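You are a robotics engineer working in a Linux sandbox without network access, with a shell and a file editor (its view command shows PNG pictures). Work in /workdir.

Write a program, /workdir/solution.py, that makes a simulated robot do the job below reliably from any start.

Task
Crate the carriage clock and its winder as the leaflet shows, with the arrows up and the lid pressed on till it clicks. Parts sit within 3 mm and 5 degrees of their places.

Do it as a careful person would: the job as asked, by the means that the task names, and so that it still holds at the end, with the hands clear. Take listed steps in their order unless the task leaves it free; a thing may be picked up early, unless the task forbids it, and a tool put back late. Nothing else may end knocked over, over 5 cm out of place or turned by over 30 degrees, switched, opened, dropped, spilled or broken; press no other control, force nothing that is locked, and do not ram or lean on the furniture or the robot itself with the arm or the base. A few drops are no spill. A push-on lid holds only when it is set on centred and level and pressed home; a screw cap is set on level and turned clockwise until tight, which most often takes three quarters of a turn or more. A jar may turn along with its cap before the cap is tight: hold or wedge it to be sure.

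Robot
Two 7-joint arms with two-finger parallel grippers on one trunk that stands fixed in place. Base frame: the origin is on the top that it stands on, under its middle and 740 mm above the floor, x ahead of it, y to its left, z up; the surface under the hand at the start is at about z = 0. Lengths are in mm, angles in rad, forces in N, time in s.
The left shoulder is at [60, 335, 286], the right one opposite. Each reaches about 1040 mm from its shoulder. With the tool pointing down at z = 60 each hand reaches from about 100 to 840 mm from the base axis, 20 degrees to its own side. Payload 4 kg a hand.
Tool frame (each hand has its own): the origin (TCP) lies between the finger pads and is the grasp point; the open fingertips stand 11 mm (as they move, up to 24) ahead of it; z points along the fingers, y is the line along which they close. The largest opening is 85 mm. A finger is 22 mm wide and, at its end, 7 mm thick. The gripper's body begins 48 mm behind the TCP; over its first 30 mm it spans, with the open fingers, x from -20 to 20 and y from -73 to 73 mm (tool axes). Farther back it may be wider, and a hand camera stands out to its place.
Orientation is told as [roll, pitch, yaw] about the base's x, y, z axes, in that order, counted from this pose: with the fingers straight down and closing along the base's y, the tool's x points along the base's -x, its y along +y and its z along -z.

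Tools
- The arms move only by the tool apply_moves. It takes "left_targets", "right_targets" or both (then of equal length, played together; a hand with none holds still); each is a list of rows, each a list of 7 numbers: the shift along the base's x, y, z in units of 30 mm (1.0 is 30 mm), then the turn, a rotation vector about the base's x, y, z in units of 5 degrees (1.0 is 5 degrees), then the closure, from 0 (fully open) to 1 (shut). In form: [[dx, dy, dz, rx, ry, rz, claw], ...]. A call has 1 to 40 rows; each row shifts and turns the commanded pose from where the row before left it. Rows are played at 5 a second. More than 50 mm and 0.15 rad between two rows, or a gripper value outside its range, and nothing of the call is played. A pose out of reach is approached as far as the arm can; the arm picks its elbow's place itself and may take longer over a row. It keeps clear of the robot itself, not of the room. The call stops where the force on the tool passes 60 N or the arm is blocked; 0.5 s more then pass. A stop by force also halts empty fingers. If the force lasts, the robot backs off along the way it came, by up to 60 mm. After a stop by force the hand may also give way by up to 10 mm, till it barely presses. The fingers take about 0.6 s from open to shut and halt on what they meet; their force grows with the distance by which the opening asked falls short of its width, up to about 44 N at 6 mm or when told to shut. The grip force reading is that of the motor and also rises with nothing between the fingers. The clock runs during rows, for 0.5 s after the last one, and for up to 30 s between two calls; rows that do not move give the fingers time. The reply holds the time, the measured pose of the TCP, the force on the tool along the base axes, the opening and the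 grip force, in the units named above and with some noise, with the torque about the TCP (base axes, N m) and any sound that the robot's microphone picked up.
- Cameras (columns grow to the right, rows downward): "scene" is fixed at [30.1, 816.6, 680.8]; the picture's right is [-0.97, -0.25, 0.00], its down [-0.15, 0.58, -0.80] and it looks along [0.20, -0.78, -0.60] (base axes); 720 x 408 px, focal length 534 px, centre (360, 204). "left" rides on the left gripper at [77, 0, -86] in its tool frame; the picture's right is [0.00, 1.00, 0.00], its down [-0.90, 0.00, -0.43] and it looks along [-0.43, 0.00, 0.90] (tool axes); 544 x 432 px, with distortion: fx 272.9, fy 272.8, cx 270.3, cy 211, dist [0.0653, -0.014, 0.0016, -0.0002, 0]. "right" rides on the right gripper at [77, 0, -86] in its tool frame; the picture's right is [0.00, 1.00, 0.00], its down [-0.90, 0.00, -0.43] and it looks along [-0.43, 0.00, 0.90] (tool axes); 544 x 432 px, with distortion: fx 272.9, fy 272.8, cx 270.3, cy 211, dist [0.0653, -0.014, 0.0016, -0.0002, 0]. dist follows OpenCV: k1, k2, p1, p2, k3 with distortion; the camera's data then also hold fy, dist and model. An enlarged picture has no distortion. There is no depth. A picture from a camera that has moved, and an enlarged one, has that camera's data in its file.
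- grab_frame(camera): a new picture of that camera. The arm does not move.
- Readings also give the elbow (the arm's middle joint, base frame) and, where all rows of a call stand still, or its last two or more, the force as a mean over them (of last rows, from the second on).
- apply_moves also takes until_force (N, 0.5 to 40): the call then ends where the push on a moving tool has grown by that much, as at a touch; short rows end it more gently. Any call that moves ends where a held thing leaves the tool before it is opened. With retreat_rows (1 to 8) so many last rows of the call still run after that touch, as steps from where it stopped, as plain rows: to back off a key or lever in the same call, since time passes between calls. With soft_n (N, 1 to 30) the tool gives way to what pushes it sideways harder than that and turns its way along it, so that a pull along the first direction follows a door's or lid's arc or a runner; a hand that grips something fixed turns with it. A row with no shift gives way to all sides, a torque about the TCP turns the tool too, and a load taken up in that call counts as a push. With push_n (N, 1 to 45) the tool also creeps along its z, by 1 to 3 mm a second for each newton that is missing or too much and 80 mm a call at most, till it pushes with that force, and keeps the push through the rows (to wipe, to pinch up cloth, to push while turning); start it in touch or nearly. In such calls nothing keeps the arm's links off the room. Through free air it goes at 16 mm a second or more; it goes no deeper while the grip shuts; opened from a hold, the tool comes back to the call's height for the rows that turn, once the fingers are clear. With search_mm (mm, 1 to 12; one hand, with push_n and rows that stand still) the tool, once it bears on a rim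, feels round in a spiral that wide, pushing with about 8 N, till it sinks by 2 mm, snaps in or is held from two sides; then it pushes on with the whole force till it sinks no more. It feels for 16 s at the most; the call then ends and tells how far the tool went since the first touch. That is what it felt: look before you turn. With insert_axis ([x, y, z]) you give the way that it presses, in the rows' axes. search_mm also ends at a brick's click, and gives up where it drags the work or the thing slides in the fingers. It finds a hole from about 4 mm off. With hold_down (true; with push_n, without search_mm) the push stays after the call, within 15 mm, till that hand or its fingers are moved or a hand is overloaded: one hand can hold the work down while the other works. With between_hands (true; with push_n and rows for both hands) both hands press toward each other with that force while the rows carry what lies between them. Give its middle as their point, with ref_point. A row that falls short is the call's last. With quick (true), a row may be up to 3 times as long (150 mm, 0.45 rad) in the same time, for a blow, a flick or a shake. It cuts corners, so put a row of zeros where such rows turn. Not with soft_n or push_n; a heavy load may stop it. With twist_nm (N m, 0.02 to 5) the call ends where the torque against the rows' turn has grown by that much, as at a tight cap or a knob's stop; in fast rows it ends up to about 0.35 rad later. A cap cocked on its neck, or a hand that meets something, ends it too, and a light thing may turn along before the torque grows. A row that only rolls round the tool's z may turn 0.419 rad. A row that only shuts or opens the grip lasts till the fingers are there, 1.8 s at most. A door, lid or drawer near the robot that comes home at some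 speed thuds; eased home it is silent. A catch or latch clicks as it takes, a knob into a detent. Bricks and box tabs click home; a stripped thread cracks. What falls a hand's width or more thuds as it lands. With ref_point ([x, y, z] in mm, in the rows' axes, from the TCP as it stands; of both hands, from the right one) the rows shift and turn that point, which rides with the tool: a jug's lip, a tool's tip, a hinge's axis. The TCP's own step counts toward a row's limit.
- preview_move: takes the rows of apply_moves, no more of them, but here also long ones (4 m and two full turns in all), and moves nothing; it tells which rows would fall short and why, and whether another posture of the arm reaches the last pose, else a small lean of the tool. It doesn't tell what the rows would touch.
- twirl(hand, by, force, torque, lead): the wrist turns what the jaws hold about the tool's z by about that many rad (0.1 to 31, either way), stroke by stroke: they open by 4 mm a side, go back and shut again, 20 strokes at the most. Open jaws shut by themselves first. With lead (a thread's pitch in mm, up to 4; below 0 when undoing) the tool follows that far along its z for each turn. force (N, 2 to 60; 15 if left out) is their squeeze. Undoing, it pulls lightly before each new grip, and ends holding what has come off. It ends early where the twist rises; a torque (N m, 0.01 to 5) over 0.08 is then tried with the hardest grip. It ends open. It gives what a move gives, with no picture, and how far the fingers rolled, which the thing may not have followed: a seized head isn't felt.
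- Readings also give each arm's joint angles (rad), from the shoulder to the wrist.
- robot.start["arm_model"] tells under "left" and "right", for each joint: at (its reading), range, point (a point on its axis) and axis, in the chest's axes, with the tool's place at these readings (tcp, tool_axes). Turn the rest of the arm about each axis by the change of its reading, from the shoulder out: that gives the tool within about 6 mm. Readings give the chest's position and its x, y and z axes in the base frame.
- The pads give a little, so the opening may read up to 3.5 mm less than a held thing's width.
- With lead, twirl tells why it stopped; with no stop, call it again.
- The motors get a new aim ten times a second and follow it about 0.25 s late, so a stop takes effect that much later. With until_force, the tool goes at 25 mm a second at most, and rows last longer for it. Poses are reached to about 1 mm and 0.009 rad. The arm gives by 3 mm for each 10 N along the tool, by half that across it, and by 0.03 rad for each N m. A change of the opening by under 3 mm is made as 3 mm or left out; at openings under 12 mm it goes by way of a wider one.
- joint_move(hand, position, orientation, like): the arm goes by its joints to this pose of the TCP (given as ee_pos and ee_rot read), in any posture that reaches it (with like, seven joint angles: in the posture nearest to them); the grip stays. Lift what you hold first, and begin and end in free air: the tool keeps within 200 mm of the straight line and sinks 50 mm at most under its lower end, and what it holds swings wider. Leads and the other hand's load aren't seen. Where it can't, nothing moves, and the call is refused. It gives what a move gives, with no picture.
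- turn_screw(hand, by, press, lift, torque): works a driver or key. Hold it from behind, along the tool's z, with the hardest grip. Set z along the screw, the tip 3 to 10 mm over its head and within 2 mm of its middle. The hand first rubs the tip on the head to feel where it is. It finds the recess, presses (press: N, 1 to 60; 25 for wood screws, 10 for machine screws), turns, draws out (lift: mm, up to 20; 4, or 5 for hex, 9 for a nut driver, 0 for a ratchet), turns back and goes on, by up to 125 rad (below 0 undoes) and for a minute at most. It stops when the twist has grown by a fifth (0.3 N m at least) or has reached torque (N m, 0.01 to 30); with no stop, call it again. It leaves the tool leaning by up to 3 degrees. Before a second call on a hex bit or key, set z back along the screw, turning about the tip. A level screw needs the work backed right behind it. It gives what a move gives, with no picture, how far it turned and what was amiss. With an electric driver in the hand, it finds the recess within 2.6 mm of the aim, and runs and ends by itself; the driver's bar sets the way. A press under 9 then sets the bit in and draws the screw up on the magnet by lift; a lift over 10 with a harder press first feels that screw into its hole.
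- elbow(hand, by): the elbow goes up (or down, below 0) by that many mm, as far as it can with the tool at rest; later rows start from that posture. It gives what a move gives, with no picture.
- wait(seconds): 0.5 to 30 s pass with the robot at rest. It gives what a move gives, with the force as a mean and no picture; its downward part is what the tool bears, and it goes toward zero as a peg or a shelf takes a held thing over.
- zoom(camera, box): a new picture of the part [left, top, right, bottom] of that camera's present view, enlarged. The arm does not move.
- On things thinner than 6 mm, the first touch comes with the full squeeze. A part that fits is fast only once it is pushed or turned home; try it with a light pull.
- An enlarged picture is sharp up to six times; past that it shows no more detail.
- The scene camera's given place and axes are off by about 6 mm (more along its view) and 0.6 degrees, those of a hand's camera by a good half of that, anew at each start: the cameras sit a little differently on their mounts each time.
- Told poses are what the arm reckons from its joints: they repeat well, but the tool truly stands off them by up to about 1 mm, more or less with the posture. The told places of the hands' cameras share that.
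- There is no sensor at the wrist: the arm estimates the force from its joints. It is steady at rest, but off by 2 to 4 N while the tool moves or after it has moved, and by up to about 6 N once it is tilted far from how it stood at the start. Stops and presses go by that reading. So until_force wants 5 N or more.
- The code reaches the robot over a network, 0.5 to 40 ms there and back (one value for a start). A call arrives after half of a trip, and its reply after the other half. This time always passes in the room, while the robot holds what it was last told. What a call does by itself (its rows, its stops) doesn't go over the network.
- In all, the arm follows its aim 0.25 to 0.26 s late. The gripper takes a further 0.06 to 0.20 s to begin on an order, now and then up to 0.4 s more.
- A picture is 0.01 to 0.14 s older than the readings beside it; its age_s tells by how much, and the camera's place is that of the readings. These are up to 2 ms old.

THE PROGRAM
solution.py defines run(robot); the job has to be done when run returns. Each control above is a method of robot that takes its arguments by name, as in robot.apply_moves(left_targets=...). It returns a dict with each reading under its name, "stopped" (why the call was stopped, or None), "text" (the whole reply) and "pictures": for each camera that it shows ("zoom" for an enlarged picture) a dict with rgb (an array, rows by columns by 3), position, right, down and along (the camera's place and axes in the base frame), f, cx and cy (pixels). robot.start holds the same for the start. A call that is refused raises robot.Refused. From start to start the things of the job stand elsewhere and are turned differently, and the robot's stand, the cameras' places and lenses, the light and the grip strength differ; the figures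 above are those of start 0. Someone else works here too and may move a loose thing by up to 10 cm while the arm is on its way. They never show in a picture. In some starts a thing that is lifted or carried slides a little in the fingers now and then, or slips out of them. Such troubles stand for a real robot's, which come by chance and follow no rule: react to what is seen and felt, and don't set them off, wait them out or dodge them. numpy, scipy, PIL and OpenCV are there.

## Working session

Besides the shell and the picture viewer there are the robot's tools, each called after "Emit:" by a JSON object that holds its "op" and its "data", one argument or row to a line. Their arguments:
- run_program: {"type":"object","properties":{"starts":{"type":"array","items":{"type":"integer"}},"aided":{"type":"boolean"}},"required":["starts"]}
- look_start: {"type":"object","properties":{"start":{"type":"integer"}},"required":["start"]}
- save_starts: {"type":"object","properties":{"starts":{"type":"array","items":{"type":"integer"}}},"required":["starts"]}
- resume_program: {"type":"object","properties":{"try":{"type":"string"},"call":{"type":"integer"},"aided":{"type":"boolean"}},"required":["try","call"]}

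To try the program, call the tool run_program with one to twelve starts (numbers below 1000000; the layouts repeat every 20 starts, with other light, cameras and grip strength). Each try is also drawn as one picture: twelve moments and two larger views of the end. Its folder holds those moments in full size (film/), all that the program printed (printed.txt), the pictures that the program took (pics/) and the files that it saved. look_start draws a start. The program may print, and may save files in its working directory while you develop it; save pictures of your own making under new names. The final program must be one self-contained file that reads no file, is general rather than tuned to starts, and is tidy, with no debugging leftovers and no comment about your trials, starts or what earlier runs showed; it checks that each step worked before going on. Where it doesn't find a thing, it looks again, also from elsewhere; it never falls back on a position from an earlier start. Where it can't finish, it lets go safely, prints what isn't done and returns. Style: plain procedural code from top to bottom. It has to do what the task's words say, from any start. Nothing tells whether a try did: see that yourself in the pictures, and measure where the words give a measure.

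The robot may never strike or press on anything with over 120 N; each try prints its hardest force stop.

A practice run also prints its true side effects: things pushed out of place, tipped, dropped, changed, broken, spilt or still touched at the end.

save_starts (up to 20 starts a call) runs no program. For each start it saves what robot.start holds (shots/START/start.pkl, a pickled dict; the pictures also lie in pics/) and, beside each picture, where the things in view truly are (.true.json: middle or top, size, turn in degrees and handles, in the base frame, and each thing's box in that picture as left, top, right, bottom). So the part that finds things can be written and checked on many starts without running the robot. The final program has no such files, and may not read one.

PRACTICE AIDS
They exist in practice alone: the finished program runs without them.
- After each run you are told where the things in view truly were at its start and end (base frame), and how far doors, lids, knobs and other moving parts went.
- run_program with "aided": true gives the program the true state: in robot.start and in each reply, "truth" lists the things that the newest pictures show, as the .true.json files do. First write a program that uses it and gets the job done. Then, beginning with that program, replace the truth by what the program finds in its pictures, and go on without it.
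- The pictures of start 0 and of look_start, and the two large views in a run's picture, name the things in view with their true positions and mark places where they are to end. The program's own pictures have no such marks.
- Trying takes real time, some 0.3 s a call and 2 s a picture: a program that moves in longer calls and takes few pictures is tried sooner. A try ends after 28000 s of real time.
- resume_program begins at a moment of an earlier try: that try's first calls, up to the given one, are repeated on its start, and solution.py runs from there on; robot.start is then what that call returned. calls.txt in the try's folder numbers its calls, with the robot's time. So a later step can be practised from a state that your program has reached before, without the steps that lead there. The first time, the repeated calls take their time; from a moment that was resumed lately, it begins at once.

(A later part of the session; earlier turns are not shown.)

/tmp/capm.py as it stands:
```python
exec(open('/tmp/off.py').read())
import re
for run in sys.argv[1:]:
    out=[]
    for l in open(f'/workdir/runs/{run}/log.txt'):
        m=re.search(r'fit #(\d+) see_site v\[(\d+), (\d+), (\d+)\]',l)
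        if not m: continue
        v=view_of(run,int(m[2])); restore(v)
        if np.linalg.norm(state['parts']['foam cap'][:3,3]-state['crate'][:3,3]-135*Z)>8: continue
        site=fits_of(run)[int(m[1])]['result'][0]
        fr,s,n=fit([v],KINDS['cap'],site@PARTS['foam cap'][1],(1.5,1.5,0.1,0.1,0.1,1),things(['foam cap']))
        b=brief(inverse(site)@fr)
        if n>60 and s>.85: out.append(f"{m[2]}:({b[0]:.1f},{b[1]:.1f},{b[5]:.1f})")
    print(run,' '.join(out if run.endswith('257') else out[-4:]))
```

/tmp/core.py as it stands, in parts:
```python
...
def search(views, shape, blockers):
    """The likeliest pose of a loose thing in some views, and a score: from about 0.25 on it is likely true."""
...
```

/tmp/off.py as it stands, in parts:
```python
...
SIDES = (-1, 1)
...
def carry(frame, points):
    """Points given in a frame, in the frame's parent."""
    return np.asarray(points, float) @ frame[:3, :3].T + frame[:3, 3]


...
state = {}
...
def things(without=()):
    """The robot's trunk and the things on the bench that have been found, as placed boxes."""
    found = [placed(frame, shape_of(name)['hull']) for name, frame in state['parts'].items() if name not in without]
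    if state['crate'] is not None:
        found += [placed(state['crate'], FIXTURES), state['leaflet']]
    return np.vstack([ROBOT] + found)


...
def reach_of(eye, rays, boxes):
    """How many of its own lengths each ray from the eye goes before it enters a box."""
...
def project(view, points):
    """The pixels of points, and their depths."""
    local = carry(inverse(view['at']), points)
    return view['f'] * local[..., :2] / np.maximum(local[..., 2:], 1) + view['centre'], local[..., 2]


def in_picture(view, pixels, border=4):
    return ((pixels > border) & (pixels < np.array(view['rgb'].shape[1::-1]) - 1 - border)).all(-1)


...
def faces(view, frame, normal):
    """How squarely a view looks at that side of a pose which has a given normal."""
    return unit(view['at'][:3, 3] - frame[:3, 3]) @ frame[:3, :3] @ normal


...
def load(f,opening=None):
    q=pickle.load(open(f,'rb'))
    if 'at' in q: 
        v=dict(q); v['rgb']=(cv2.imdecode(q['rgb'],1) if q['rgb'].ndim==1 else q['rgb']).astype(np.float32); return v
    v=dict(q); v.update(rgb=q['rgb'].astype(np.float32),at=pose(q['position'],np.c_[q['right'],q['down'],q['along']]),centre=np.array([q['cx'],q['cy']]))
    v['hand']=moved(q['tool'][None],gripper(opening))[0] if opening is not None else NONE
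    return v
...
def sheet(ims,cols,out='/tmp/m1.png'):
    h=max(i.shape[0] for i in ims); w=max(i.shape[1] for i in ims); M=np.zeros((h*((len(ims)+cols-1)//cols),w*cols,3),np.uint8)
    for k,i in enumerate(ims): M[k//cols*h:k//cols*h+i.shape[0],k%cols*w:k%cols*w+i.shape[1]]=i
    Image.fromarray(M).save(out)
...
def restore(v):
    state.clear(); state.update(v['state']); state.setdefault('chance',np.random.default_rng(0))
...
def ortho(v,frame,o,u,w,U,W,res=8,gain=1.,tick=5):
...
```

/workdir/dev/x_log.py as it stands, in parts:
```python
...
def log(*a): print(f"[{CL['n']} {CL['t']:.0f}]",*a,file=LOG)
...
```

```bash
cd /workdir; dev/lg 064_start260 "plan foam bed" 62 | grep -v evidence | cut -c1-170; for r in $(ls runs | grep -E '^06[24]_'); do echo "$r $(grep -B1 -h 'move_part \(foam bed\|clock\|foam cap\) ==> placed' runs/$r/log.txt | grep 'see_part\|inspect' | sed 's/.*\] \[/[/; s/  */ /g' | awk '{gsub(/[][]/," "); printf "(%s,%s,%s) ",$1,$2,$6}')"; done
```

```text
[22 45] plan foam bed tier 0 n 76 final True right w 58 o 80.0 slant 0/0 goal [0 0 69 0 0 0.]
[29 62] fit #6 see_site v[10, 11, 12] sup 0.97 n 299 d [0.34 0.16] [-0.09 -0.08 -0.32 -0.11 0.1 -0.06] 
[32 65] refit #7 see_part v[13] sup [0.99] n 161 d [1.3 0.2] [-210 4.4 28 -0 0.1 -0.] 
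[38 71] refit #8 see_part v[14] sup [0.99] n 168 d [0.3 0.1] [-210 4.1 28.2 0.1 0 0.] 
[42 76] refit #9 see_load v[15] sup [0.95] n 173 d [0.3 0.3] [-210 4.5 71.4 0.2 0.3 0.] 
[42 76] pick -> True 
[45 80] refit #10 see_load v[16] sup [0.92, 0.93] n 173 d [0 0.1] [0.5 0.2 93 -0.3 0.1 -0.] 
[51 88] lower to 68.7 F [-0.2 -0.7 0.2] o 53.6 part [0.1 0.3 69.3 -0.1 -0 -0.5] 
[52 88] refit #12 see_load v[17] sup [0.92, 0.92] n 162 d [0 0.] [0.1 0.3 69.3 -0.1 -0 -0.5] 
[52 88] slides_in -> True 
[55 90] refit #14 see_part v[18] sup [0.99] n 154 d [0.5 0.4] [-0.1 -0.2 68.2 0 0.2 -0.4] 
[55 90] move_part foam bed ==> placed 
[55 90] plan winder tier 0 n 2 final True left w 24 o 46.0 slant 30/30 goal [47 -0 89 0 0 0.]
[64 106] fit #15 see_site v[19, 20, 21] sup 0.85 n 245 d [2.01 0.22] [0.78 -1.71 -0.72 0.03 -0.12 -0.19] 
[67 110] refit #17 see_part v[22] sup [0.6, 0.98] n 88 d [3.2 0.2] [-344.6 -88.2 42.7 0.1 -0 0.1] 
[73 116] refit #18 see_part v[23] sup [0.99] n 88 d [0.3 0.2] [-344.5 -88.4 42.5 0.3 -0 0.1] 
[77 121] refit #19 see_load v[24] sup [0.95] n 100 d [0.5 0.4] [-344.5 -89.3 87.4 -0.5 -0 0.3] 
[77 121] pick -> True 
[80 125] refit #20 see_load v[25] sup [1.0] n 100 d [0.2 0.2] [48.2 -2.4 126 -0.1 -0.1 -0.] 
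[84 131] lower to 102.4 F [-1 0.1 0.5] o 23.9 part [47.8 -1.9 102 -0 -0.2 -0.1] 
[85 131] refit #21 see_load v[26] sup [1.0] n 84 d [0.4 0.4] [47.8 -1.5 102.1 0.4 -0.2 -0.2] 
[86 132] lower to 96.4 F [-1.2 -0.2 0.3] o 23.9 part [48 -1.4 96.7 0.4 -0.2 -0.2] 
[87 132] refit #22 see_load v[27] sup [0.97] n 76 d [0.2 0.3] [48 -1.2 96.7 0.7 -0.1 -0.2] 
[88 134] lower to 88.4 F [-2.1 0.8 0.8] o 23.9 part [47.6 -1.6 88.4 0.6 0 -0.2] 
[88 134] slides_in -> True 
[91 136] refit #23 see_part v[28] sup [1.0] n 78 d [0.2 0.3] [47.7 -1.8 88.5 0.4 -0.1 -0.1] 
[91 136] move_part winder ==> placed 
[99 150] search (62, 40, 72) v[29, 30] 0.67 [-383.44 142.63 50.18 0.72 -0.84 -177.18] 3.2s
[99 150] inspect -> True 4.4s
[99 150] plan clock tier 0 n 13 final True left w 62 o 84.0 slant 1/0 goal [0 0 100 0 0 0.]
[104 160] fit #32 see_site v[31, 32, 33] sup 0.88 n 356 d [1.01 0.18] [0.45 0.59 -0.69 -0.16 -0.05 0.05] 
[107 168] refit #33 see_part v[34] sup [0.86, 0.88, 0.86] n 264 d [0.3 0.3] [-383.6 142.5 49.3 0.6 -0.6 -178.4] 
[111 172] refit #37 see_part v[35] sup [0.85, 0.89, 0.89] n 273 d [0.5 0.9] [-383.6 142.1 49.5 -0.2 -0.5 -178.7] 
[115 177] refit #39 see_load v[36] sup [0.86, 0.87, 0.86, 0.86] n 266 d [0.3 0.4] [-382.6 142.3 94.1 0.5 -0.4 -178.3] 
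[115 177] pick -> True 
[119 185] refit #43 see_load v[37] sup [0.97] n 266 d [0.1 0.2] [0.6 0.5 137.1 0.2 -0 0.3] 
[125 194] lower to 113.3 F [0.2 0.4 -4.5] o 61.9 part [0.1 1.3 112.7 0.2 0.1 -0.1] 
[126 194] refit #44 see_load v[38] sup [0.95] n 242 d [0.1 0.1] [0.1 1.3 112.7 0.2 0 -0.1] 
[127 196] lower to 107.3 F [-0.6 -0.1 -4.5] o 61.9 part [0.1 1.1 107.6 0.2 -0.1 -0.1] 
[128 196] refit #45 see_load v[39] sup [0.94, 0.94] n 223 d [0.1 0.2] [0.1 1 107.7 0.1 -0.1 -0.] 
[129 197] lower to 99.3 F [-0.1 0.3 -4.1] o 61.9 part [-0.1 1.2 100.1 0.1 -0.1 -0.] 
[129 197] slides_in -> True 
[132 200] refit #48 see_part v[40] sup [0.92, 0.97] n 212 d [1.1 0.3] [0 1.3 100.3 0 -0.2 -0.1] 
[132 200] move_part clock ==> placed 1.3s
[136 210] search (84, 58, 23) v[41, 42] 0.80 [23.08 -133.44 26.18 -0.11 0.62 -54.13] 2.1s
[136 210] inspect -> True 2.3s
[136 210] plan foam cap tier 0 n 100 final True left w 58 o 80.0 slant 1/0 goal [0 0 135.5 0 0 0.]
[142 219] fit #51 see_site v[43, 44, 45] sup 0.91 n 286 d [1.64 0.16] [-0.67 1.18 0.92 -0.09 0.08 0.11] 
[145 223] refit #52 see_part v[46] sup [0.97] n 132 d [1.4 0.1] [23.3 -134.3 25.1 -0.1 0.7 -54.2] 
[149 226] refit #53 see_part v[47] sup [0.96] n 132 d [0.5 0.2] [23.3 -134.5 24.7 -0.2 0.4 -54.2] 
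[153 231] refit #54 see_load v[48] sup [0.92, 0.93] n 113 d [0.3 0.7] [23.4 -133.7 69 -0 0.2 -54.1] 
[153 231] pick -> True 
062_start254 (0.6,0.6,-0.4) (0.7,1.6,0.1) (-0.,0.3,-179.5) 
062_start258 (-0.4,1.3,-0.1) 
062_start259 (0.2,0.5,0.2) (-1.4,2.1,1.) (-1.8,1.6,-179.) 
062_start263 (-0.3,1.2,-0.) (-0.1,0.,0.5) (-0.5,1.2,-179.7) 
062_start265 (-1.1,0.1,0.1) (-1.4,0.5,0.6) (-1.,0.2,0.1) 
062_start266 (-1.,1.3,-0.2) (-1.1,1.7,0.2) (-0.6,0.7,0.3) 
064_start255 (-0.1,0.5,0.3) (-0.2,1.2,0.4) (1.4,1.,0.5) 
064_start256 (0.4,-0.4,0.1) (0.1,-0.3,0.4) (-0.5,-0.7,0.5) 
064_start257 (0.5,-0.6,-0.) (0.1,0.2,0.6) (-0.3,0.2,-179.) 
064_start260 (-0.1,-0.2,-0.4) (0.,1.3,-0.1) (-0.2,1.4,-0.2) 
064_start261 (-0.8,0.5,-0.2) (-0.1,1.1,-0.) (0.3,0.7,0.6) 
064_start262 (0.,-0.4,0.1) (-0.3,0.,0.6) (-0.1,0.2,0.2) 
064_start264 (0.,-0.4,0.2) (-0.6,-0.2,1.3) (-1.,0.4,1.2) 
064_start267 (0.2,0.8,0.2) (0.1,0.1,-0.1) (-0.4,0.4,-0.) 
064_start274 (0.3,0.3,0.1) (1.,0.4,-0.4) (0.4,0.6,-0.2) 
064_start278 (0.2,-0.6,0.) (-0.6,-0.3,0.2) (-0.9,-1.8,-0.) 
064_start279 (-0.1,-0.4,-0.) (-0.2,-0.7,-0.9) (0.1,0.1,-0.6) 
064_start285 (0.,0.6,0.2) (1.5,0.7,0.6) (1.5,1.2,0.7) 
```

```bash
cd /workdir; sed -i "s/out if run.endswith('257') else out\[-4:\]/out/" /tmp/capm.py; OMP_NUM_THREADS=1 python3 -W ignore /tmp/capm.py 064_start260 064_start285 062_start259 062_start254; dev/lg 064_start260 "plan foam cap" 34 | grep -v evidence | cut -c1-170; grep -c "slides_in -> False\|drops_on -> False" runs/06[24]_*/log.txt
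```

```text
064_start260 52:(-1.0,2.5,-0.2) 62:(-1.2,2.4,-0.3) 82:(-0.7,2.0,-0.3) 92:(-1.3,2.5,0.2) 105:(-1.1,2.4,-0.3) 118:(-1.2,2.3,-0.1) 131:(-1.2,2.0,-0.2) 146:(-1.3,2.3,-0.2)
064_start285 67:(1.8,0.9,0.5) 77:(1.7,0.9,0.7) 87:(1.8,1.1,0.8) 97:(1.8,1.0,0.7) 107:(1.8,1.2,0.5) 120:(1.6,1.0,0.5) 133:(1.7,1.2,0.6) 146:(1.7,1.4,0.3) 161:(1.7,1.1,0.6)
062_start259 53:(-1.3,1.0,0.8) 63:(-2.1,0.8,1.2) 93:(-1.9,1.0,0.9) 106:(-1.9,0.9,1.0) 119:(-1.4,1.0,1.1) 132:(-1.5,1.0,1.0) 147:(-1.7,1.0,0.9)
062_start254 78:(-0.9,0.2,0.7) 88:(-1.8,-0.2,0.9) 98:(-0.8,0.8,1.0) 118:(-1.6,0.5,0.9) 131:(-1.4,-0.3,1.1) 144:(-1.2,0.0,0.9) 157:(-1.9,0.3,0.8) 172:(-1.5,0.2,0.9)
[136 210] plan foam cap tier 0 n 100 final True left w 58 o 80.0 slant 1/0 goal [0 0 135.5 0 0 0.]
[142 219] fit #51 see_site v[43, 44, 45] sup 0.91 n 286 d [1.64 0.16] [-0.67 1.18 0.92 -0.09 0.08 0.11] 
[145 223] refit #52 see_part v[46] sup [0.97] n 132 d [1.4 0.1] [23.3 -134.3 25.1 -0.1 0.7 -54.2] 
[149 226] refit #53 see_part v[47] sup [0.96] n 132 d [0.5 0.2] [23.3 -134.5 24.7 -0.2 0.4 -54.2] 
[153 231] refit #54 see_load v[48] sup [0.92, 0.93] n 113 d [0.3 0.7] [23.4 -133.7 69 -0 0.2 -54.1] 
[153 231] pick -> True 
[156 235] refit #56 see_load v[49] sup [0.99] n 113 d [0.2 0.7] [-0.6 1.9 165.9 -0.3 -0.8 -0.1] 
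[160 240] lower to 146.9 F [0.1 0.3 0.] o 54.1 part [-0.8 1.1 146.6 -0.3 0.2 0.2] 
[163 241] refit #57 drops_on v[50] sup [0.99] n 132 d [1.7 0.5] [-0.4 1.3 134.8 -0.2 -0.2 -0.3] 
[163 241] drops_on -> True 
[166 244] refit #58 see_part v[51] sup [0.96] n 132 d [1.6 0.3] [-0.2 1.4 134.9 -0.1 -0 -0.2] 
[166 244] move_part foam cap ==> placed 
[166 244] plan post 1 tier 0 n 390 final True left w 20 o 42.0 slant 0/0 goal [72 43 89.5 0 0 0.]
[171 250] fit #59 see_site v[52, 53, 54] sup 0.97 n 286 d [1.92 0.21] [0.45 -1.8 -0.52 0.09 -0.06 0.18] 
[173 253] refit #61 see_part v[55] sup [0.58, 0.97] n 154 d [2 1.4] [-170.1 98.6 76.1 1.3 -0 -0.4] 
[179 258] refit #62 see_part v[56] sup [0.93, 0.95] n 154 d [0.4 0.4] [-170.1 98.6 75.6 1.6 -0.1 -0.1] 
[183 263] refit #64 see_load v[57] sup [0.93, 0.92] n 136 d [1.5 0.8] [-170.3 97.6 120.9 0.5 0.2 -0.7] 
[183 263] pick -> True 
[185 266] refit #67 see_load v[58] sup [0.88, 0.91, 0.88] n 136 d [0.7 0.4] [72.5 41.5 131.5 -0.1 -0.2 -0.4] 
[191 274] lower to 107.1 F [1.2 0.5 -2.8] o 20.0 part [72.7 41.5 106.7 0 0 0.2] 
[192 274] refit #69 see_load v[59] sup [0.87, 0.85, 0.84] n 116 d [0.6 0.7] [72.7 42.1 106.7 0.7 0.1 0.5] 
[193 276] lower to 101.1 F [1 0.4 -2.7] o 20.0 part [72.5 41.9 102 0.7 0.1 0.5] 
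[194 276] refit #73 see_load v[60] sup [0.87, 0.89, 0.83] n 119 d [0.4 0.7] [72.4 42.2 102.1 0.9 0.2 -0.2] 
[195 278] lower to 89.1 F [0.9 0.6 -1.9] o 20.0 part [72.2 42.1 89.2 0.9 0.2 -0.2] 
[195 278] slides_in -> True 
[198 280] refit #76 see_part v[61] sup [0.9, 0.93] n 150 d [0.5 0.6] [72.3 41.6 89.5 -0.4 -0 0.1] 
[198 280] move_part post 1 ==> placed 
[198 280] plan post 2 tier 0 n 253 final True left w 20 o 42.0 slant 0/0 goal [-72 43 89.5 0 0 0.]
[203 283] fit #77 see_site v[62, 63, 64] sup 0.97 n 285 d [2.06 0.22] [0.68 -1.94 -0.15 0.1 -0.06 0.18] 
[205 285] refit #79 see_part v[65] sup [0.91, 0.97] n 156 d [1.8 0.4] [-235.3 98.3 77.2 0.3 -0 -0.3] 
[211 291] refit #80 see_part v[66] sup [0.95] n 154 d [0.2 0.1] [-235.3 98.1 77.1 0.3 0.1 -0.3] 
[215 296] refit #83 see_load v[67] sup [0.9, 0.9, 0.94] n 137 d [1.9 0.5] [-235.2 96.5 119.8 0.2 -0.6 -0.6] 
[215 296] pick -> True 
[217 299] refit #84 see_load v[68] sup [0.92, 0.92] n 136 d [0.2 0.2] [-71.4 40.4 131.7 0.1 -0.2 -0.] 
runs/062_start254/log.txt:0
runs/062_start258/log.txt:0
runs/062_start259/log.txt:0
runs/062_start263/log.txt:0
runs/062_start265/log.txt:0
runs/062_start266/log.txt:0
runs/064_start255/log.txt:0
runs/064_start256/log.txt:0
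runs/064_start257/log.txt:2
runs/064_start260/log.txt:0
runs/064_start261/log.txt:0
runs/064_start262/log.txt:0
runs/064_start264/log.txt:3
runs/064_start267/log.txt:1
runs/064_start274/log.txt:0
runs/064_start278/log.txt:0
runs/064_start279/log.txt:0
runs/064_start285/log.txt:0
```

```bash
cd /workdir; python3 - <<'E'
import glob,re,collections
n=collections.Counter(); ev=[]
seen=set()
for f in sorted(glob.glob('runs/*/log.txt')):
    L=open(f).read().split('\n'); cur=None; run=f.split('/')[1]
    if not any('calibrate' in l for l in L[:12]): continue
    for i,l in enumerate(L):
        m=re.search(r'\] plan (.+?) (tier|n) ',l)
        if m: cur=m[1]
        if '] pick -> True' in l and cur: n[re.sub(r' \d|far |near |left |right ',lambda m:{'far ':'long ','near ':'long ','left ':'short ','right ':'short '}.get(m[0],''),cur)]+=1
        if 'left the tool' in l: ev.append((run,cur,re.sub(r' +',' ',l)[:60], open(f.replace('log.txt','printed.txt')).read().split('\n')[0][:50]))
print(n)
for e in ev: print(e)
E
```

```text
Counter({'post': 421, 'winder': 209, 'foam bed': 189, 'long panel': 187, 'clock': 184, 'short panel': 176, 'foam cap': 117, 'lid': 90})
('015_start40', 'foam bed', '[38 66] apply r [-211.7 5.3 44.7] F [-0.2, -2.1, 0.7] o 49.7', 'Not done: winder')
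('018_start40', 'foam bed', '[40 69] apply r [-211. 4.9 43.2] F [-1.4, -4.2, 1.9] o 49.3 ', 'Not done: clock')
('022_start40', 'foam cap', '[227 307] apply l [ 22.6 -133.4 37.3] F [2.2, -0.5, 2.3] o 4', 'Not done: foam cap')
('024_start40', 'foam bed', '[43 73] apply r [-209.6 4.8 43.2] F [-0.9, -1.9, 1.6] o 49.3', 'Not done: left panel')
('024_start40', 'foam cap', '[218 288] apply l [ 10. -118.8 37.6] F [0.9, -0.5, 1.1] o 49', 'Not done: left panel')
('024_start49', 'foam cap', '[215 283] apply r [ -1.3 0. 153.4] F [0.1, 0.1, 1.3] o 48.8 ', 'Not done: far panel')
('025_start40', 'foam cap', '[161 244] apply l [ 22.7 -134. 37.6] F [0.4, -0.3, 2.4] o 49', 'Not done: far panel')
('025_start40', 'foam cap', '[162 245] apply l [ 22.1 -133.9 68.5] F [1.7, -0.7, -0.1] o ', 'Not done: far panel')
('025_start40', 'foam cap', '[183 279] apply l [ 22.3 -134.8 37.4] F [0.8, -0.8, 0.5] o 5', 'Not done: far panel')
('025_start40', 'foam cap', '[184 280] apply l [ 21.9 -134.8 63.8] F [0.5, -0.8, 0.1] o 4', 'Not done: far panel')
('025_start42', 'foam bed', '[45 74] joint l [-167.6 -17.3 105.8] F [0.0, -0.5, 0.7] o 47', 'Not done: near panel')
('025_start49', 'foam cap', '[148 226] apply r [ 46.3 -154. 51.9] F [-0.2, 0.4, -0.7] o 5', 'Not done: foam cap')
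('025_start49', 'foam cap', '[149 228] apply r [ 46.1 -154. 39.4] F [0.6, 0.2, 1.2] o 46.', 'Not done: foam cap')
('025_start49', 'foam cap', '[173 258] apply r [ 46.4 -155.5 37.7] F [1.4, 0.2, 1.6] o 49', 'Not done: foam cap')
('031_start46', 'foam bed', '[40 74] apply r [-156.5 21.5 59.2] F [0.9, -0.4, 1.7] o 24.9', 'The clock is crated and the lid is on.')
('031_start46', 'foam bed', '[42 76] joint r [-134.6 23.1 85. ] F [0.3, -1.1, 5.0] o 22.0', 'The clock is crated and the lid is on.')
('031_start46', 'foam bed', '[65 106] apply r [-147.1 22.2 58.5] F [0.1, -1.2, -0.3] o 24', 'The clock is crated and the lid is on.')
('031_start46', 'foam bed', '[67 108] joint r [-141.4 22.4 67.6] F [0.6, -0.6, 3.5] o 22.', 'The clock is crated and the lid is on.')
('031_start46', 'foam bed', '[104 176] apply r [-145.9 22.8 53. ] F [-0.2, -2.5, 2.2] o 2', 'The clock is crated and the lid is on.')
('031_start46', 'foam bed', '[157 236] apply r [-15.5 -0. 85.8] F [0.8, -2.0, 4.2] o 52.4', 'The clock is crated and the lid is on.')
('031_start47', 'foam bed', '[65 105] apply r [-263.1 27.1 96.7] F [0.8, -1.1, -1.6] o 22', 'The clock is crated and the lid is on.')
('031_start47', 'foam bed', '[90 138] apply r [-177.6 42.3 97.2] F [0.2, -1.5, -1.6] o 22', 'The clock is crated and the lid is on.')
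('031_start51', 'foam bed', '[39 59] apply r [-27.2 142.4 77. ] F [-2.1, -1.9, -0.3] o 22', 'The clock is crated and the lid is on.')
('031_start51', 'foam bed', '[99 136] apply r [-21. 104.9 83.5] F [-0.6, 0.0, 0.1] o 21.9', 'The clock is crated and the lid is on.')
('031_start51', 'foam bed', '[128 182] apply l [-18.2 105.5 92.1] F [-1.0, -0.5, -0.7] o ', 'The clock is crated and the lid is on.')
('031_start51', 'foam bed', '[151 220] apply l [-16.8 103.7 61.5] F [-0.3, 0.4, 0.0] o 24', 'The clock is crated and the lid is on.')
('031_start51', 'foam bed', '[153 221] joint l [ 1.1 76.8 107.3] F [-0.3, 0.4, -0.9] o 22', 'The clock is crated and the lid is on.')
('034_start41', 'foam cap', '[148 215] apply l [-175.8 -175.3 34.2] F [-0.5, 0.0, 2.0] o ', 'The clock is crated and the lid is on.')
('034_start59', 'near panel', '[366 497] apply l [210.5 113.4 159.1] F [1.8, 0.6, 1.1] o 0.', 'The clock is crated and the lid is on.')
('035_start50', 'foam bed', '[56 100] apply l [32.3 -1.4 94.1] F [-0.2, -0.8, 2.6] o 54.0', 'The clock is crated and the lid is on.')
('035_start55', 'foam bed', '[62 96] apply l [-31.4 0.4 94.6] F [-0.5, -0.7, 3.6] o 54.3 ', 'The clock is crated and the lid is on.')
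('036_start69', 'foam cap', '[169 278] apply r [ 47.5 -152.8 37.1] F [-1.3, -2.2, 0.3] o ', 'The clock is crated and the lid is on.')
('037_start80', 'foam cap', '[268 403] apply l [ 20.9 -134.4 42.7] F [-2.1, -0.9, 1.3] o ', 'The clock is crated and the lid is on.')
('037_start83', 'foam cap', '[272 413] apply r [-106.3 -173.7 38.6] F [0.9, 0.0, -1.2] o ', 'The clock is crated and the lid is on.')
('037_start85', 'foam cap', '[364 655] apply r [-132.5 -191.2 29.2] F [0.2, -0.1, -1.0] o', 'The clock is crated and the lid is on.')
('037_start88', 'foam bed', '[49 84] joint r [-108.6 -2.9 95.7] F [-0.2, 0.8, -0.2] o 54.', 'The clock is crated and the lid is on.')
('037_start88', 'foam cap', '[635 1051] apply r [-155.4 -164.1 35.1] F [-0.1, 0.3, 0.0] o', 'The clock is crated and the lid is on.')
('037_start88', 'post 4', '[971 1572] joint l [-98.9 -8.9 187.9] F [3.3, 1.6, 1.6] o 10', 'The clock is crated and the lid is on.')
('038_start105', 'winder', '[107 196] apply l [-346.3 -77.6 110.8] F [0.2, -0.7, -2.3] o', 'The clock is crated and the lid is on.')
('038_start108', 'foam bed', '[42 91] joint r [-106.6 -2. 96.8] F [1.0, 0.5, 0.7] o 54.0 S', 'The clock is crated and the lid is on.')
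('038_start112', 'foam bed', '[71 150] apply r [-152.6 7.2 58. ] F [1.1, -0.5, 0.7] o 55.6', 'The clock is crated and the lid is on.')
('039_start123', 'post 3', '[299 426] joint l [-227.5 41.9 230.8] F [0.5, 1.1, 1.6] o 9.', 'The clock is crated and the lid is on.')
('039_start133', 'foam bed', '[53 100] apply l [-30.4 -0.3 90.2] F [-0.6, 1.3, 2.6] o 53.9', 'The clock is crated and the lid is on.')
('039_start135', 'foam cap', '[153 230] apply l [-198.2 -192.8 35.7] F [1.0, -0.4, -0.4] o', 'The clock is crated and the lid is on.')
('040_start122', 'foam bed', "[45 93] apply l [ 1.7 -0.5 87.4] F [1.2, 0.6, 2.9] o 54.0 {'", 'The clock is crated and the lid is on.')
('040_start122', 'foam cap', '[254 341] joint r [-46.9 -96.1 167.2] F [0.6, -0.2, -0.5] o ', 'The clock is crated and the lid is on.')
('041_start142', 'post 4', '[268 366] joint l [-262.7 90.7 183.8] F [-0.5, -0.6, -0.9] o', 'The clock is crated and the lid is on.')
('041_start143', 'foam cap', '[219 335] apply r [-106.2 -172.6 32.9] F [0.5, -0.3, 1.2] o ', 'The clock is crated and the lid is on.')
('041_start143', 'post 3', '[308 439] apply l [-300. 101. 175.2] F [0.8, 1.6, -2.9] o 10', 'The clock is crated and the lid is on.')
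('041_start146', 'foam cap', '[217 338] apply r [ 17.7 -180. 31.7] F [0.9, -0.1, 0.8] o 54', 'The clock is crated and the lid is on.')
('041_start147', 'post 4', '[285 363] apply l [-364.5 100.4 179.3] F [-1.6, 1.7, 0.0] o ', 'The clock is crated and the lid is on.')
('041_start147', 'left panel', '[421 548] joint r [-117.3 0.7 262. ] F [-0.1, 0.7, 0.4] o 0.', 'The clock is crated and the lid is on.')
('041_start147', 'lid', '[520 682] joint l [195.2 -2.6 224.5] F [2.4, 2.5, 4.4] o 11.', 'The clock is crated and the lid is on.')
('045_start167', 'foam bed', '[50 74] apply l [-31.9 0.2 92. ] F [-1.0, -0.9, 4.0] o 54.1 ', 'The clock is crated and the lid is on.')
('046_start171', 'winder', '[241 420] apply r [152.1 20.2 60.1] F [-0.1, -0.7, -1.3] o 0', 'The clock is crated and the lid is on.')
('046_start171', 'winder', '[258 446] apply r [150.8 -19. 45.2] F [-0.2, 0.1, 0.8] o 14.', 'The clock is crated and the lid is on.')
('046_start171', 'winder', '[279 484] joint r [ 85.2 48.4 160.8] F [0.6, -1.9, 0.3] o 0.', 'The clock is crated and the lid is on.')
('047_start162', 'winder', '[92 155] apply l [-286.5 -36.6 41.6] F [-1.9, 1.3, 0.9] o 13', 'The clock is crated and the lid is on.')
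('047_start174', 'winder', '[112 174] apply r [-203.5 -26.6 51.1] F [-0.1, 0.9, -0.2] o ', 'The clock is crated and the lid is on.')
('048_start194', 'post 4', '[341 482] joint l [-142.2 25.3 185.9] F [0.8, 1.8, 1.2] o 9.', 'The clock is crated and the lid is on.')
('051_start163', 'winder', '[134 213] apply l [-305.8 -82.3 54.4] F [-1.1, 1.4, 1.7] o 1', 'The clock is crated and the lid is on.')
('051_start163', 'winder', '[158 247] apply l [-300.8 -74. 39.1] F [-1.2, 3.0, 2.3] o 13', 'The clock is crated and the lid is on.')
('053_start160', 'foam cap', '[263 406] apply l [200.7 -99.4 36.7] F [1.3, -0.2, 0.4] o 54', 'solution.py:1578: UserWarning: Gimbal lock detecte')
('053_start164', 'clock', '[80 143] joint l [-204.3 -14.3 245.7] F [0.7, -2.3, 0.5] o 3', 'solution.py:1578: UserWarning: Gimbal lock detecte')
('053_start164', 'clock', '[186 318] apply l [-214.9 -20.3 60.5] F [2.6, -2.3, 1.5] o 5', 'solution.py:1578: UserWarning: Gimbal lock detecte')
('053_start164', 'foam cap', '[237 405] apply l [-383.2 -0.2 37.4] F [2.0, -1.3, -0.8] o 5', 'solution.py:1578: UserWarning: Gimbal lock detecte')
('053_start164', 'foam cap', '[326 560] apply r [-218.2 -20.4 38. ] F [-1.2, 0.1, 1.8] o 5', 'solution.py:1578: UserWarning: Gimbal lock detecte')
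('053_start167', 'foam cap', '[131 225] apply r [ -49.4 -169.1 33.1] F [-0.8, 0.8, -0.5] o', 'The clock is crated and the lid is on.')
('053_start169', 'clock', '[155 238] apply r [187.2 -12.9 37. ] F [-2.8, 0.9, 4.6] o 54', 'solution.py:1578: UserWarning: Gimbal lock detecte')
('053_start169', 'clock', '[224 356] apply l [-397. -0.3 61.1] F [-0.4, 4.3, 3.3] o 54.', 'solution.py:1578: UserWarning: Gimbal lock detecte')
('054_start174', 'foam bed', '[185 399] apply l [-398.8 0.6 55.8] F [-3.2, 0.0, 4.3] o 54.', 'solution.py:1578: UserWarning: Gimbal lock detecte')
('054_start174', 'foam bed', '[203 430] apply l [-368.9 -0.7 80.6] F [0.9, -1.6, -0.7] o 5', 'solution.py:1578: UserWarning: Gimbal lock detecte')
('057_start174', None, '[49 91] apply r [-220.3 -32.8 80.8] F [1.2, -0.2, 2.0] o 53.', 'solution.py:1586: UserWarning: Gimbal lock detecte')
('057_start174', None, '[140 322] joint r [-220.3 -57.7 75.8] F [1.3, -0.1, 1.1] o 5', 'solution.py:1586: UserWarning: Gimbal lock detecte')
('057_start174', 'foam bed', '[177 383] joint r [-221.1 -27.1 85. ] F [-0.9, 0.7, 0.6] o 5', 'solution.py:1586: UserWarning: Gimbal lock detecte')
('057_start174', 'foam bed', '[208 433] apply r [-203.4 -6.2 116.7] F [0.2, -0.3, 2.7] o 5', 'solution.py:1586: UserWarning: Gimbal lock detecte')
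('057_start174', 'foam bed', '[255 504] apply r [-221.5 -32.8 64.7] F [2.4, 2.7, 0.9] o 56', 'solution.py:1586: UserWarning: Gimbal lock detecte')
('057_start174', 'foam bed', '[265 525] apply r [-220.1 -12.4 39.9] F [0.3, 0.3, 3.6] o 54', 'solution.py:1586: UserWarning: Gimbal lock detecte')
('057_start231', None, '[81 153] apply r [188.1 -39.8 79.1] F [1.6, 1.3, 4.2] o 54.5', 'solution.py:1586: UserWarning: Gimbal lock detecte')
('057_start231', 'foam bed', '[239 466] apply r [183.7 -55.6 39.9] F [0.4, -1.0, 5.1] o 54', 'solution.py:1586: UserWarning: Gimbal lock detecte')
('057_start231', 'foam bed', '[260 502] apply r [210. -30.5 43.3] F [1.9, 0.6, 1.5] o 54.5', 'solution.py:1586: UserWarning: Gimbal lock detecte')
('059_start246', 'foam cap', '[215 354] apply r [ 17.4 -180.1 75. ] F [1.3, -0.1, -0.7] o ', 'The clock is crated and the lid is on.')
('059_start246', 'foam cap', '[254 409] apply r [ 17.4 -250.4 66.7] F [1.3, -1.1, -1.3] o ', 'The clock is crated and the lid is on.')
('062_start258', 'winder', '[70 102] joint l [-135.3 4.5 234. ] F [-0.5, 1.0, -0.4] o 13', 'Not done, not in place: winder, clock, foam cap, p')
('062_start263', 'foam bed', "[50 84] apply r [-0.1 1.6 85.6] F [-1.3, 0.2, 1.0] o 53.4 {'", 'The clock is crated and the lid is on.')
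('062_start263', 'post 4', '[330 463] apply l [-364.7 100.8 178.3] F [0.7, -0.8, -0.3] o', 'The clock is crated and the lid is on.')
('062_start263', 'post 4', '[349 489] apply l [-382.9 99.5 171.7] F [1.1, 0.1, -2.4] o 1', 'The clock is crated and the lid is on.')
('062_start266', 'post 3', '[304 447] apply l [-300.7 101.2 176.9] F [1.5, 0.6, -0.6] o ', 'The clock is crated and the lid is on.')
('064_start255', 'foam bed', "[49 75] apply l [-31. 0.5 85.6] F [-1.6, 0.1, 2.4] o 54.0 {'", 'The clock is crated and the lid is on.')
('064_start255', 'post 4', '[273 366] joint r [-142.9 25.6 199.1] F [0.4, -0.5, 0.3] o 1', 'The clock is crated and the lid is on.')
('064_start257', 'right panel', '[421 545] joint r [117.7 -0.2 263.3] F [0.7, -1.3, -2.2] o 0', 'Not done, not in place: right panel, lid')
('064_start262', 'winder', '[67 120] joint l [-294.4 -28.3 149.3] F [-1.7, 1.1, -0.8] o ', 'The clock is crated and the lid is on.')
('064_start262', 'near panel', '[426 569] apply l [221.5 115.9 160.4] F [0.3, 1.4, -3.7] o 0', 'The clock is crated and the lid is on.')
('064_start267', 'foam bed', '[50 76] apply l [-31.5 0.5 90.3] F [1.2, -0.5, 1.8] o 54.1 {', 'The clock is crated and the lid is on.')
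('064_start279', 'lid', '[449 602] apply l [308.9 -82. 100.9] F [0.5, -1.3, -0.1] o 1', 'The clock is crated and the lid is on.')
('064_start285', 'foam bed', '[45 97] joint r [-10.2 0.8 108.2] F [0.9, -1.2, -0.9] o 53.6', 'The clock is crated and the lid is on.')
```

```bash
cd /workdir; cat > /tmp/ink.py <<'E'
exec(open('/tmp/off.py').read())
best={}
for run in ['064_start257','064_start262','064_start260','064_start285','062_start263']:
  for f in sorted(glob.glob(f'/workdir/runs/{run}/v*.pkl')):
    q=pickle.load(open(f,'rb'))
    if q['state'].get('crate') is None: continue
    restore(q); v=dict(q,rgb=np.zeros((432,544,3)))
    for name in ('far panel','near panel','left panel','right panel'):
        fr=state['parts'].get(name)
        if fr is None or abs(fr[2,3]-61)>3 and abs(fr[2,3]-101)>3: continue
        for side in SIDES:
            pts=carry(fr,[(x,2.6*side,z) for x in(-22,22) for z in(-28,28)])
            fa=faces(v,fr,side*Y)
            if fa<0.3: continue
            v=load(f); px,d=project(v,pts); eye=v['at'][:3,3]
            if not in_picture(v,px).all() or (reach_of(eye,pts-eye,np.vstack([things([name]),v['hand']]))<1).any(): continue
            key=(name,side); s=fa*v['f']/d.mean()
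            if s>best.get(key,(0,))[0]: best[key]=(s,f,fr,side)
ims=[]
for k,(s,f,fr,side) in sorted(best.items()):
    print(k,round(s,2),f[14:]); ims.append(ortho(load(f),fr,(0,2.5*side,0),X,Z,(-35,35),(-40,40),5,1.2))
sheet(ims,4)
E
OMP_NUM_THREADS=1 python3 -W ignore /tmp/ink.py
```

```text
('far panel', -1) 0.28 064_start260/v007.pkl
('left panel', 1) 0.63 064_start262/v138.pkl
('near panel', -1) 0.68 064_start262/v139.pkl
('near panel', 1) 0.64 064_start262/v138.pkl
('right panel', -1) 0.78 064_start257/v138.pkl
('right panel', 1) 1.51 064_start257/v137.pkl
```

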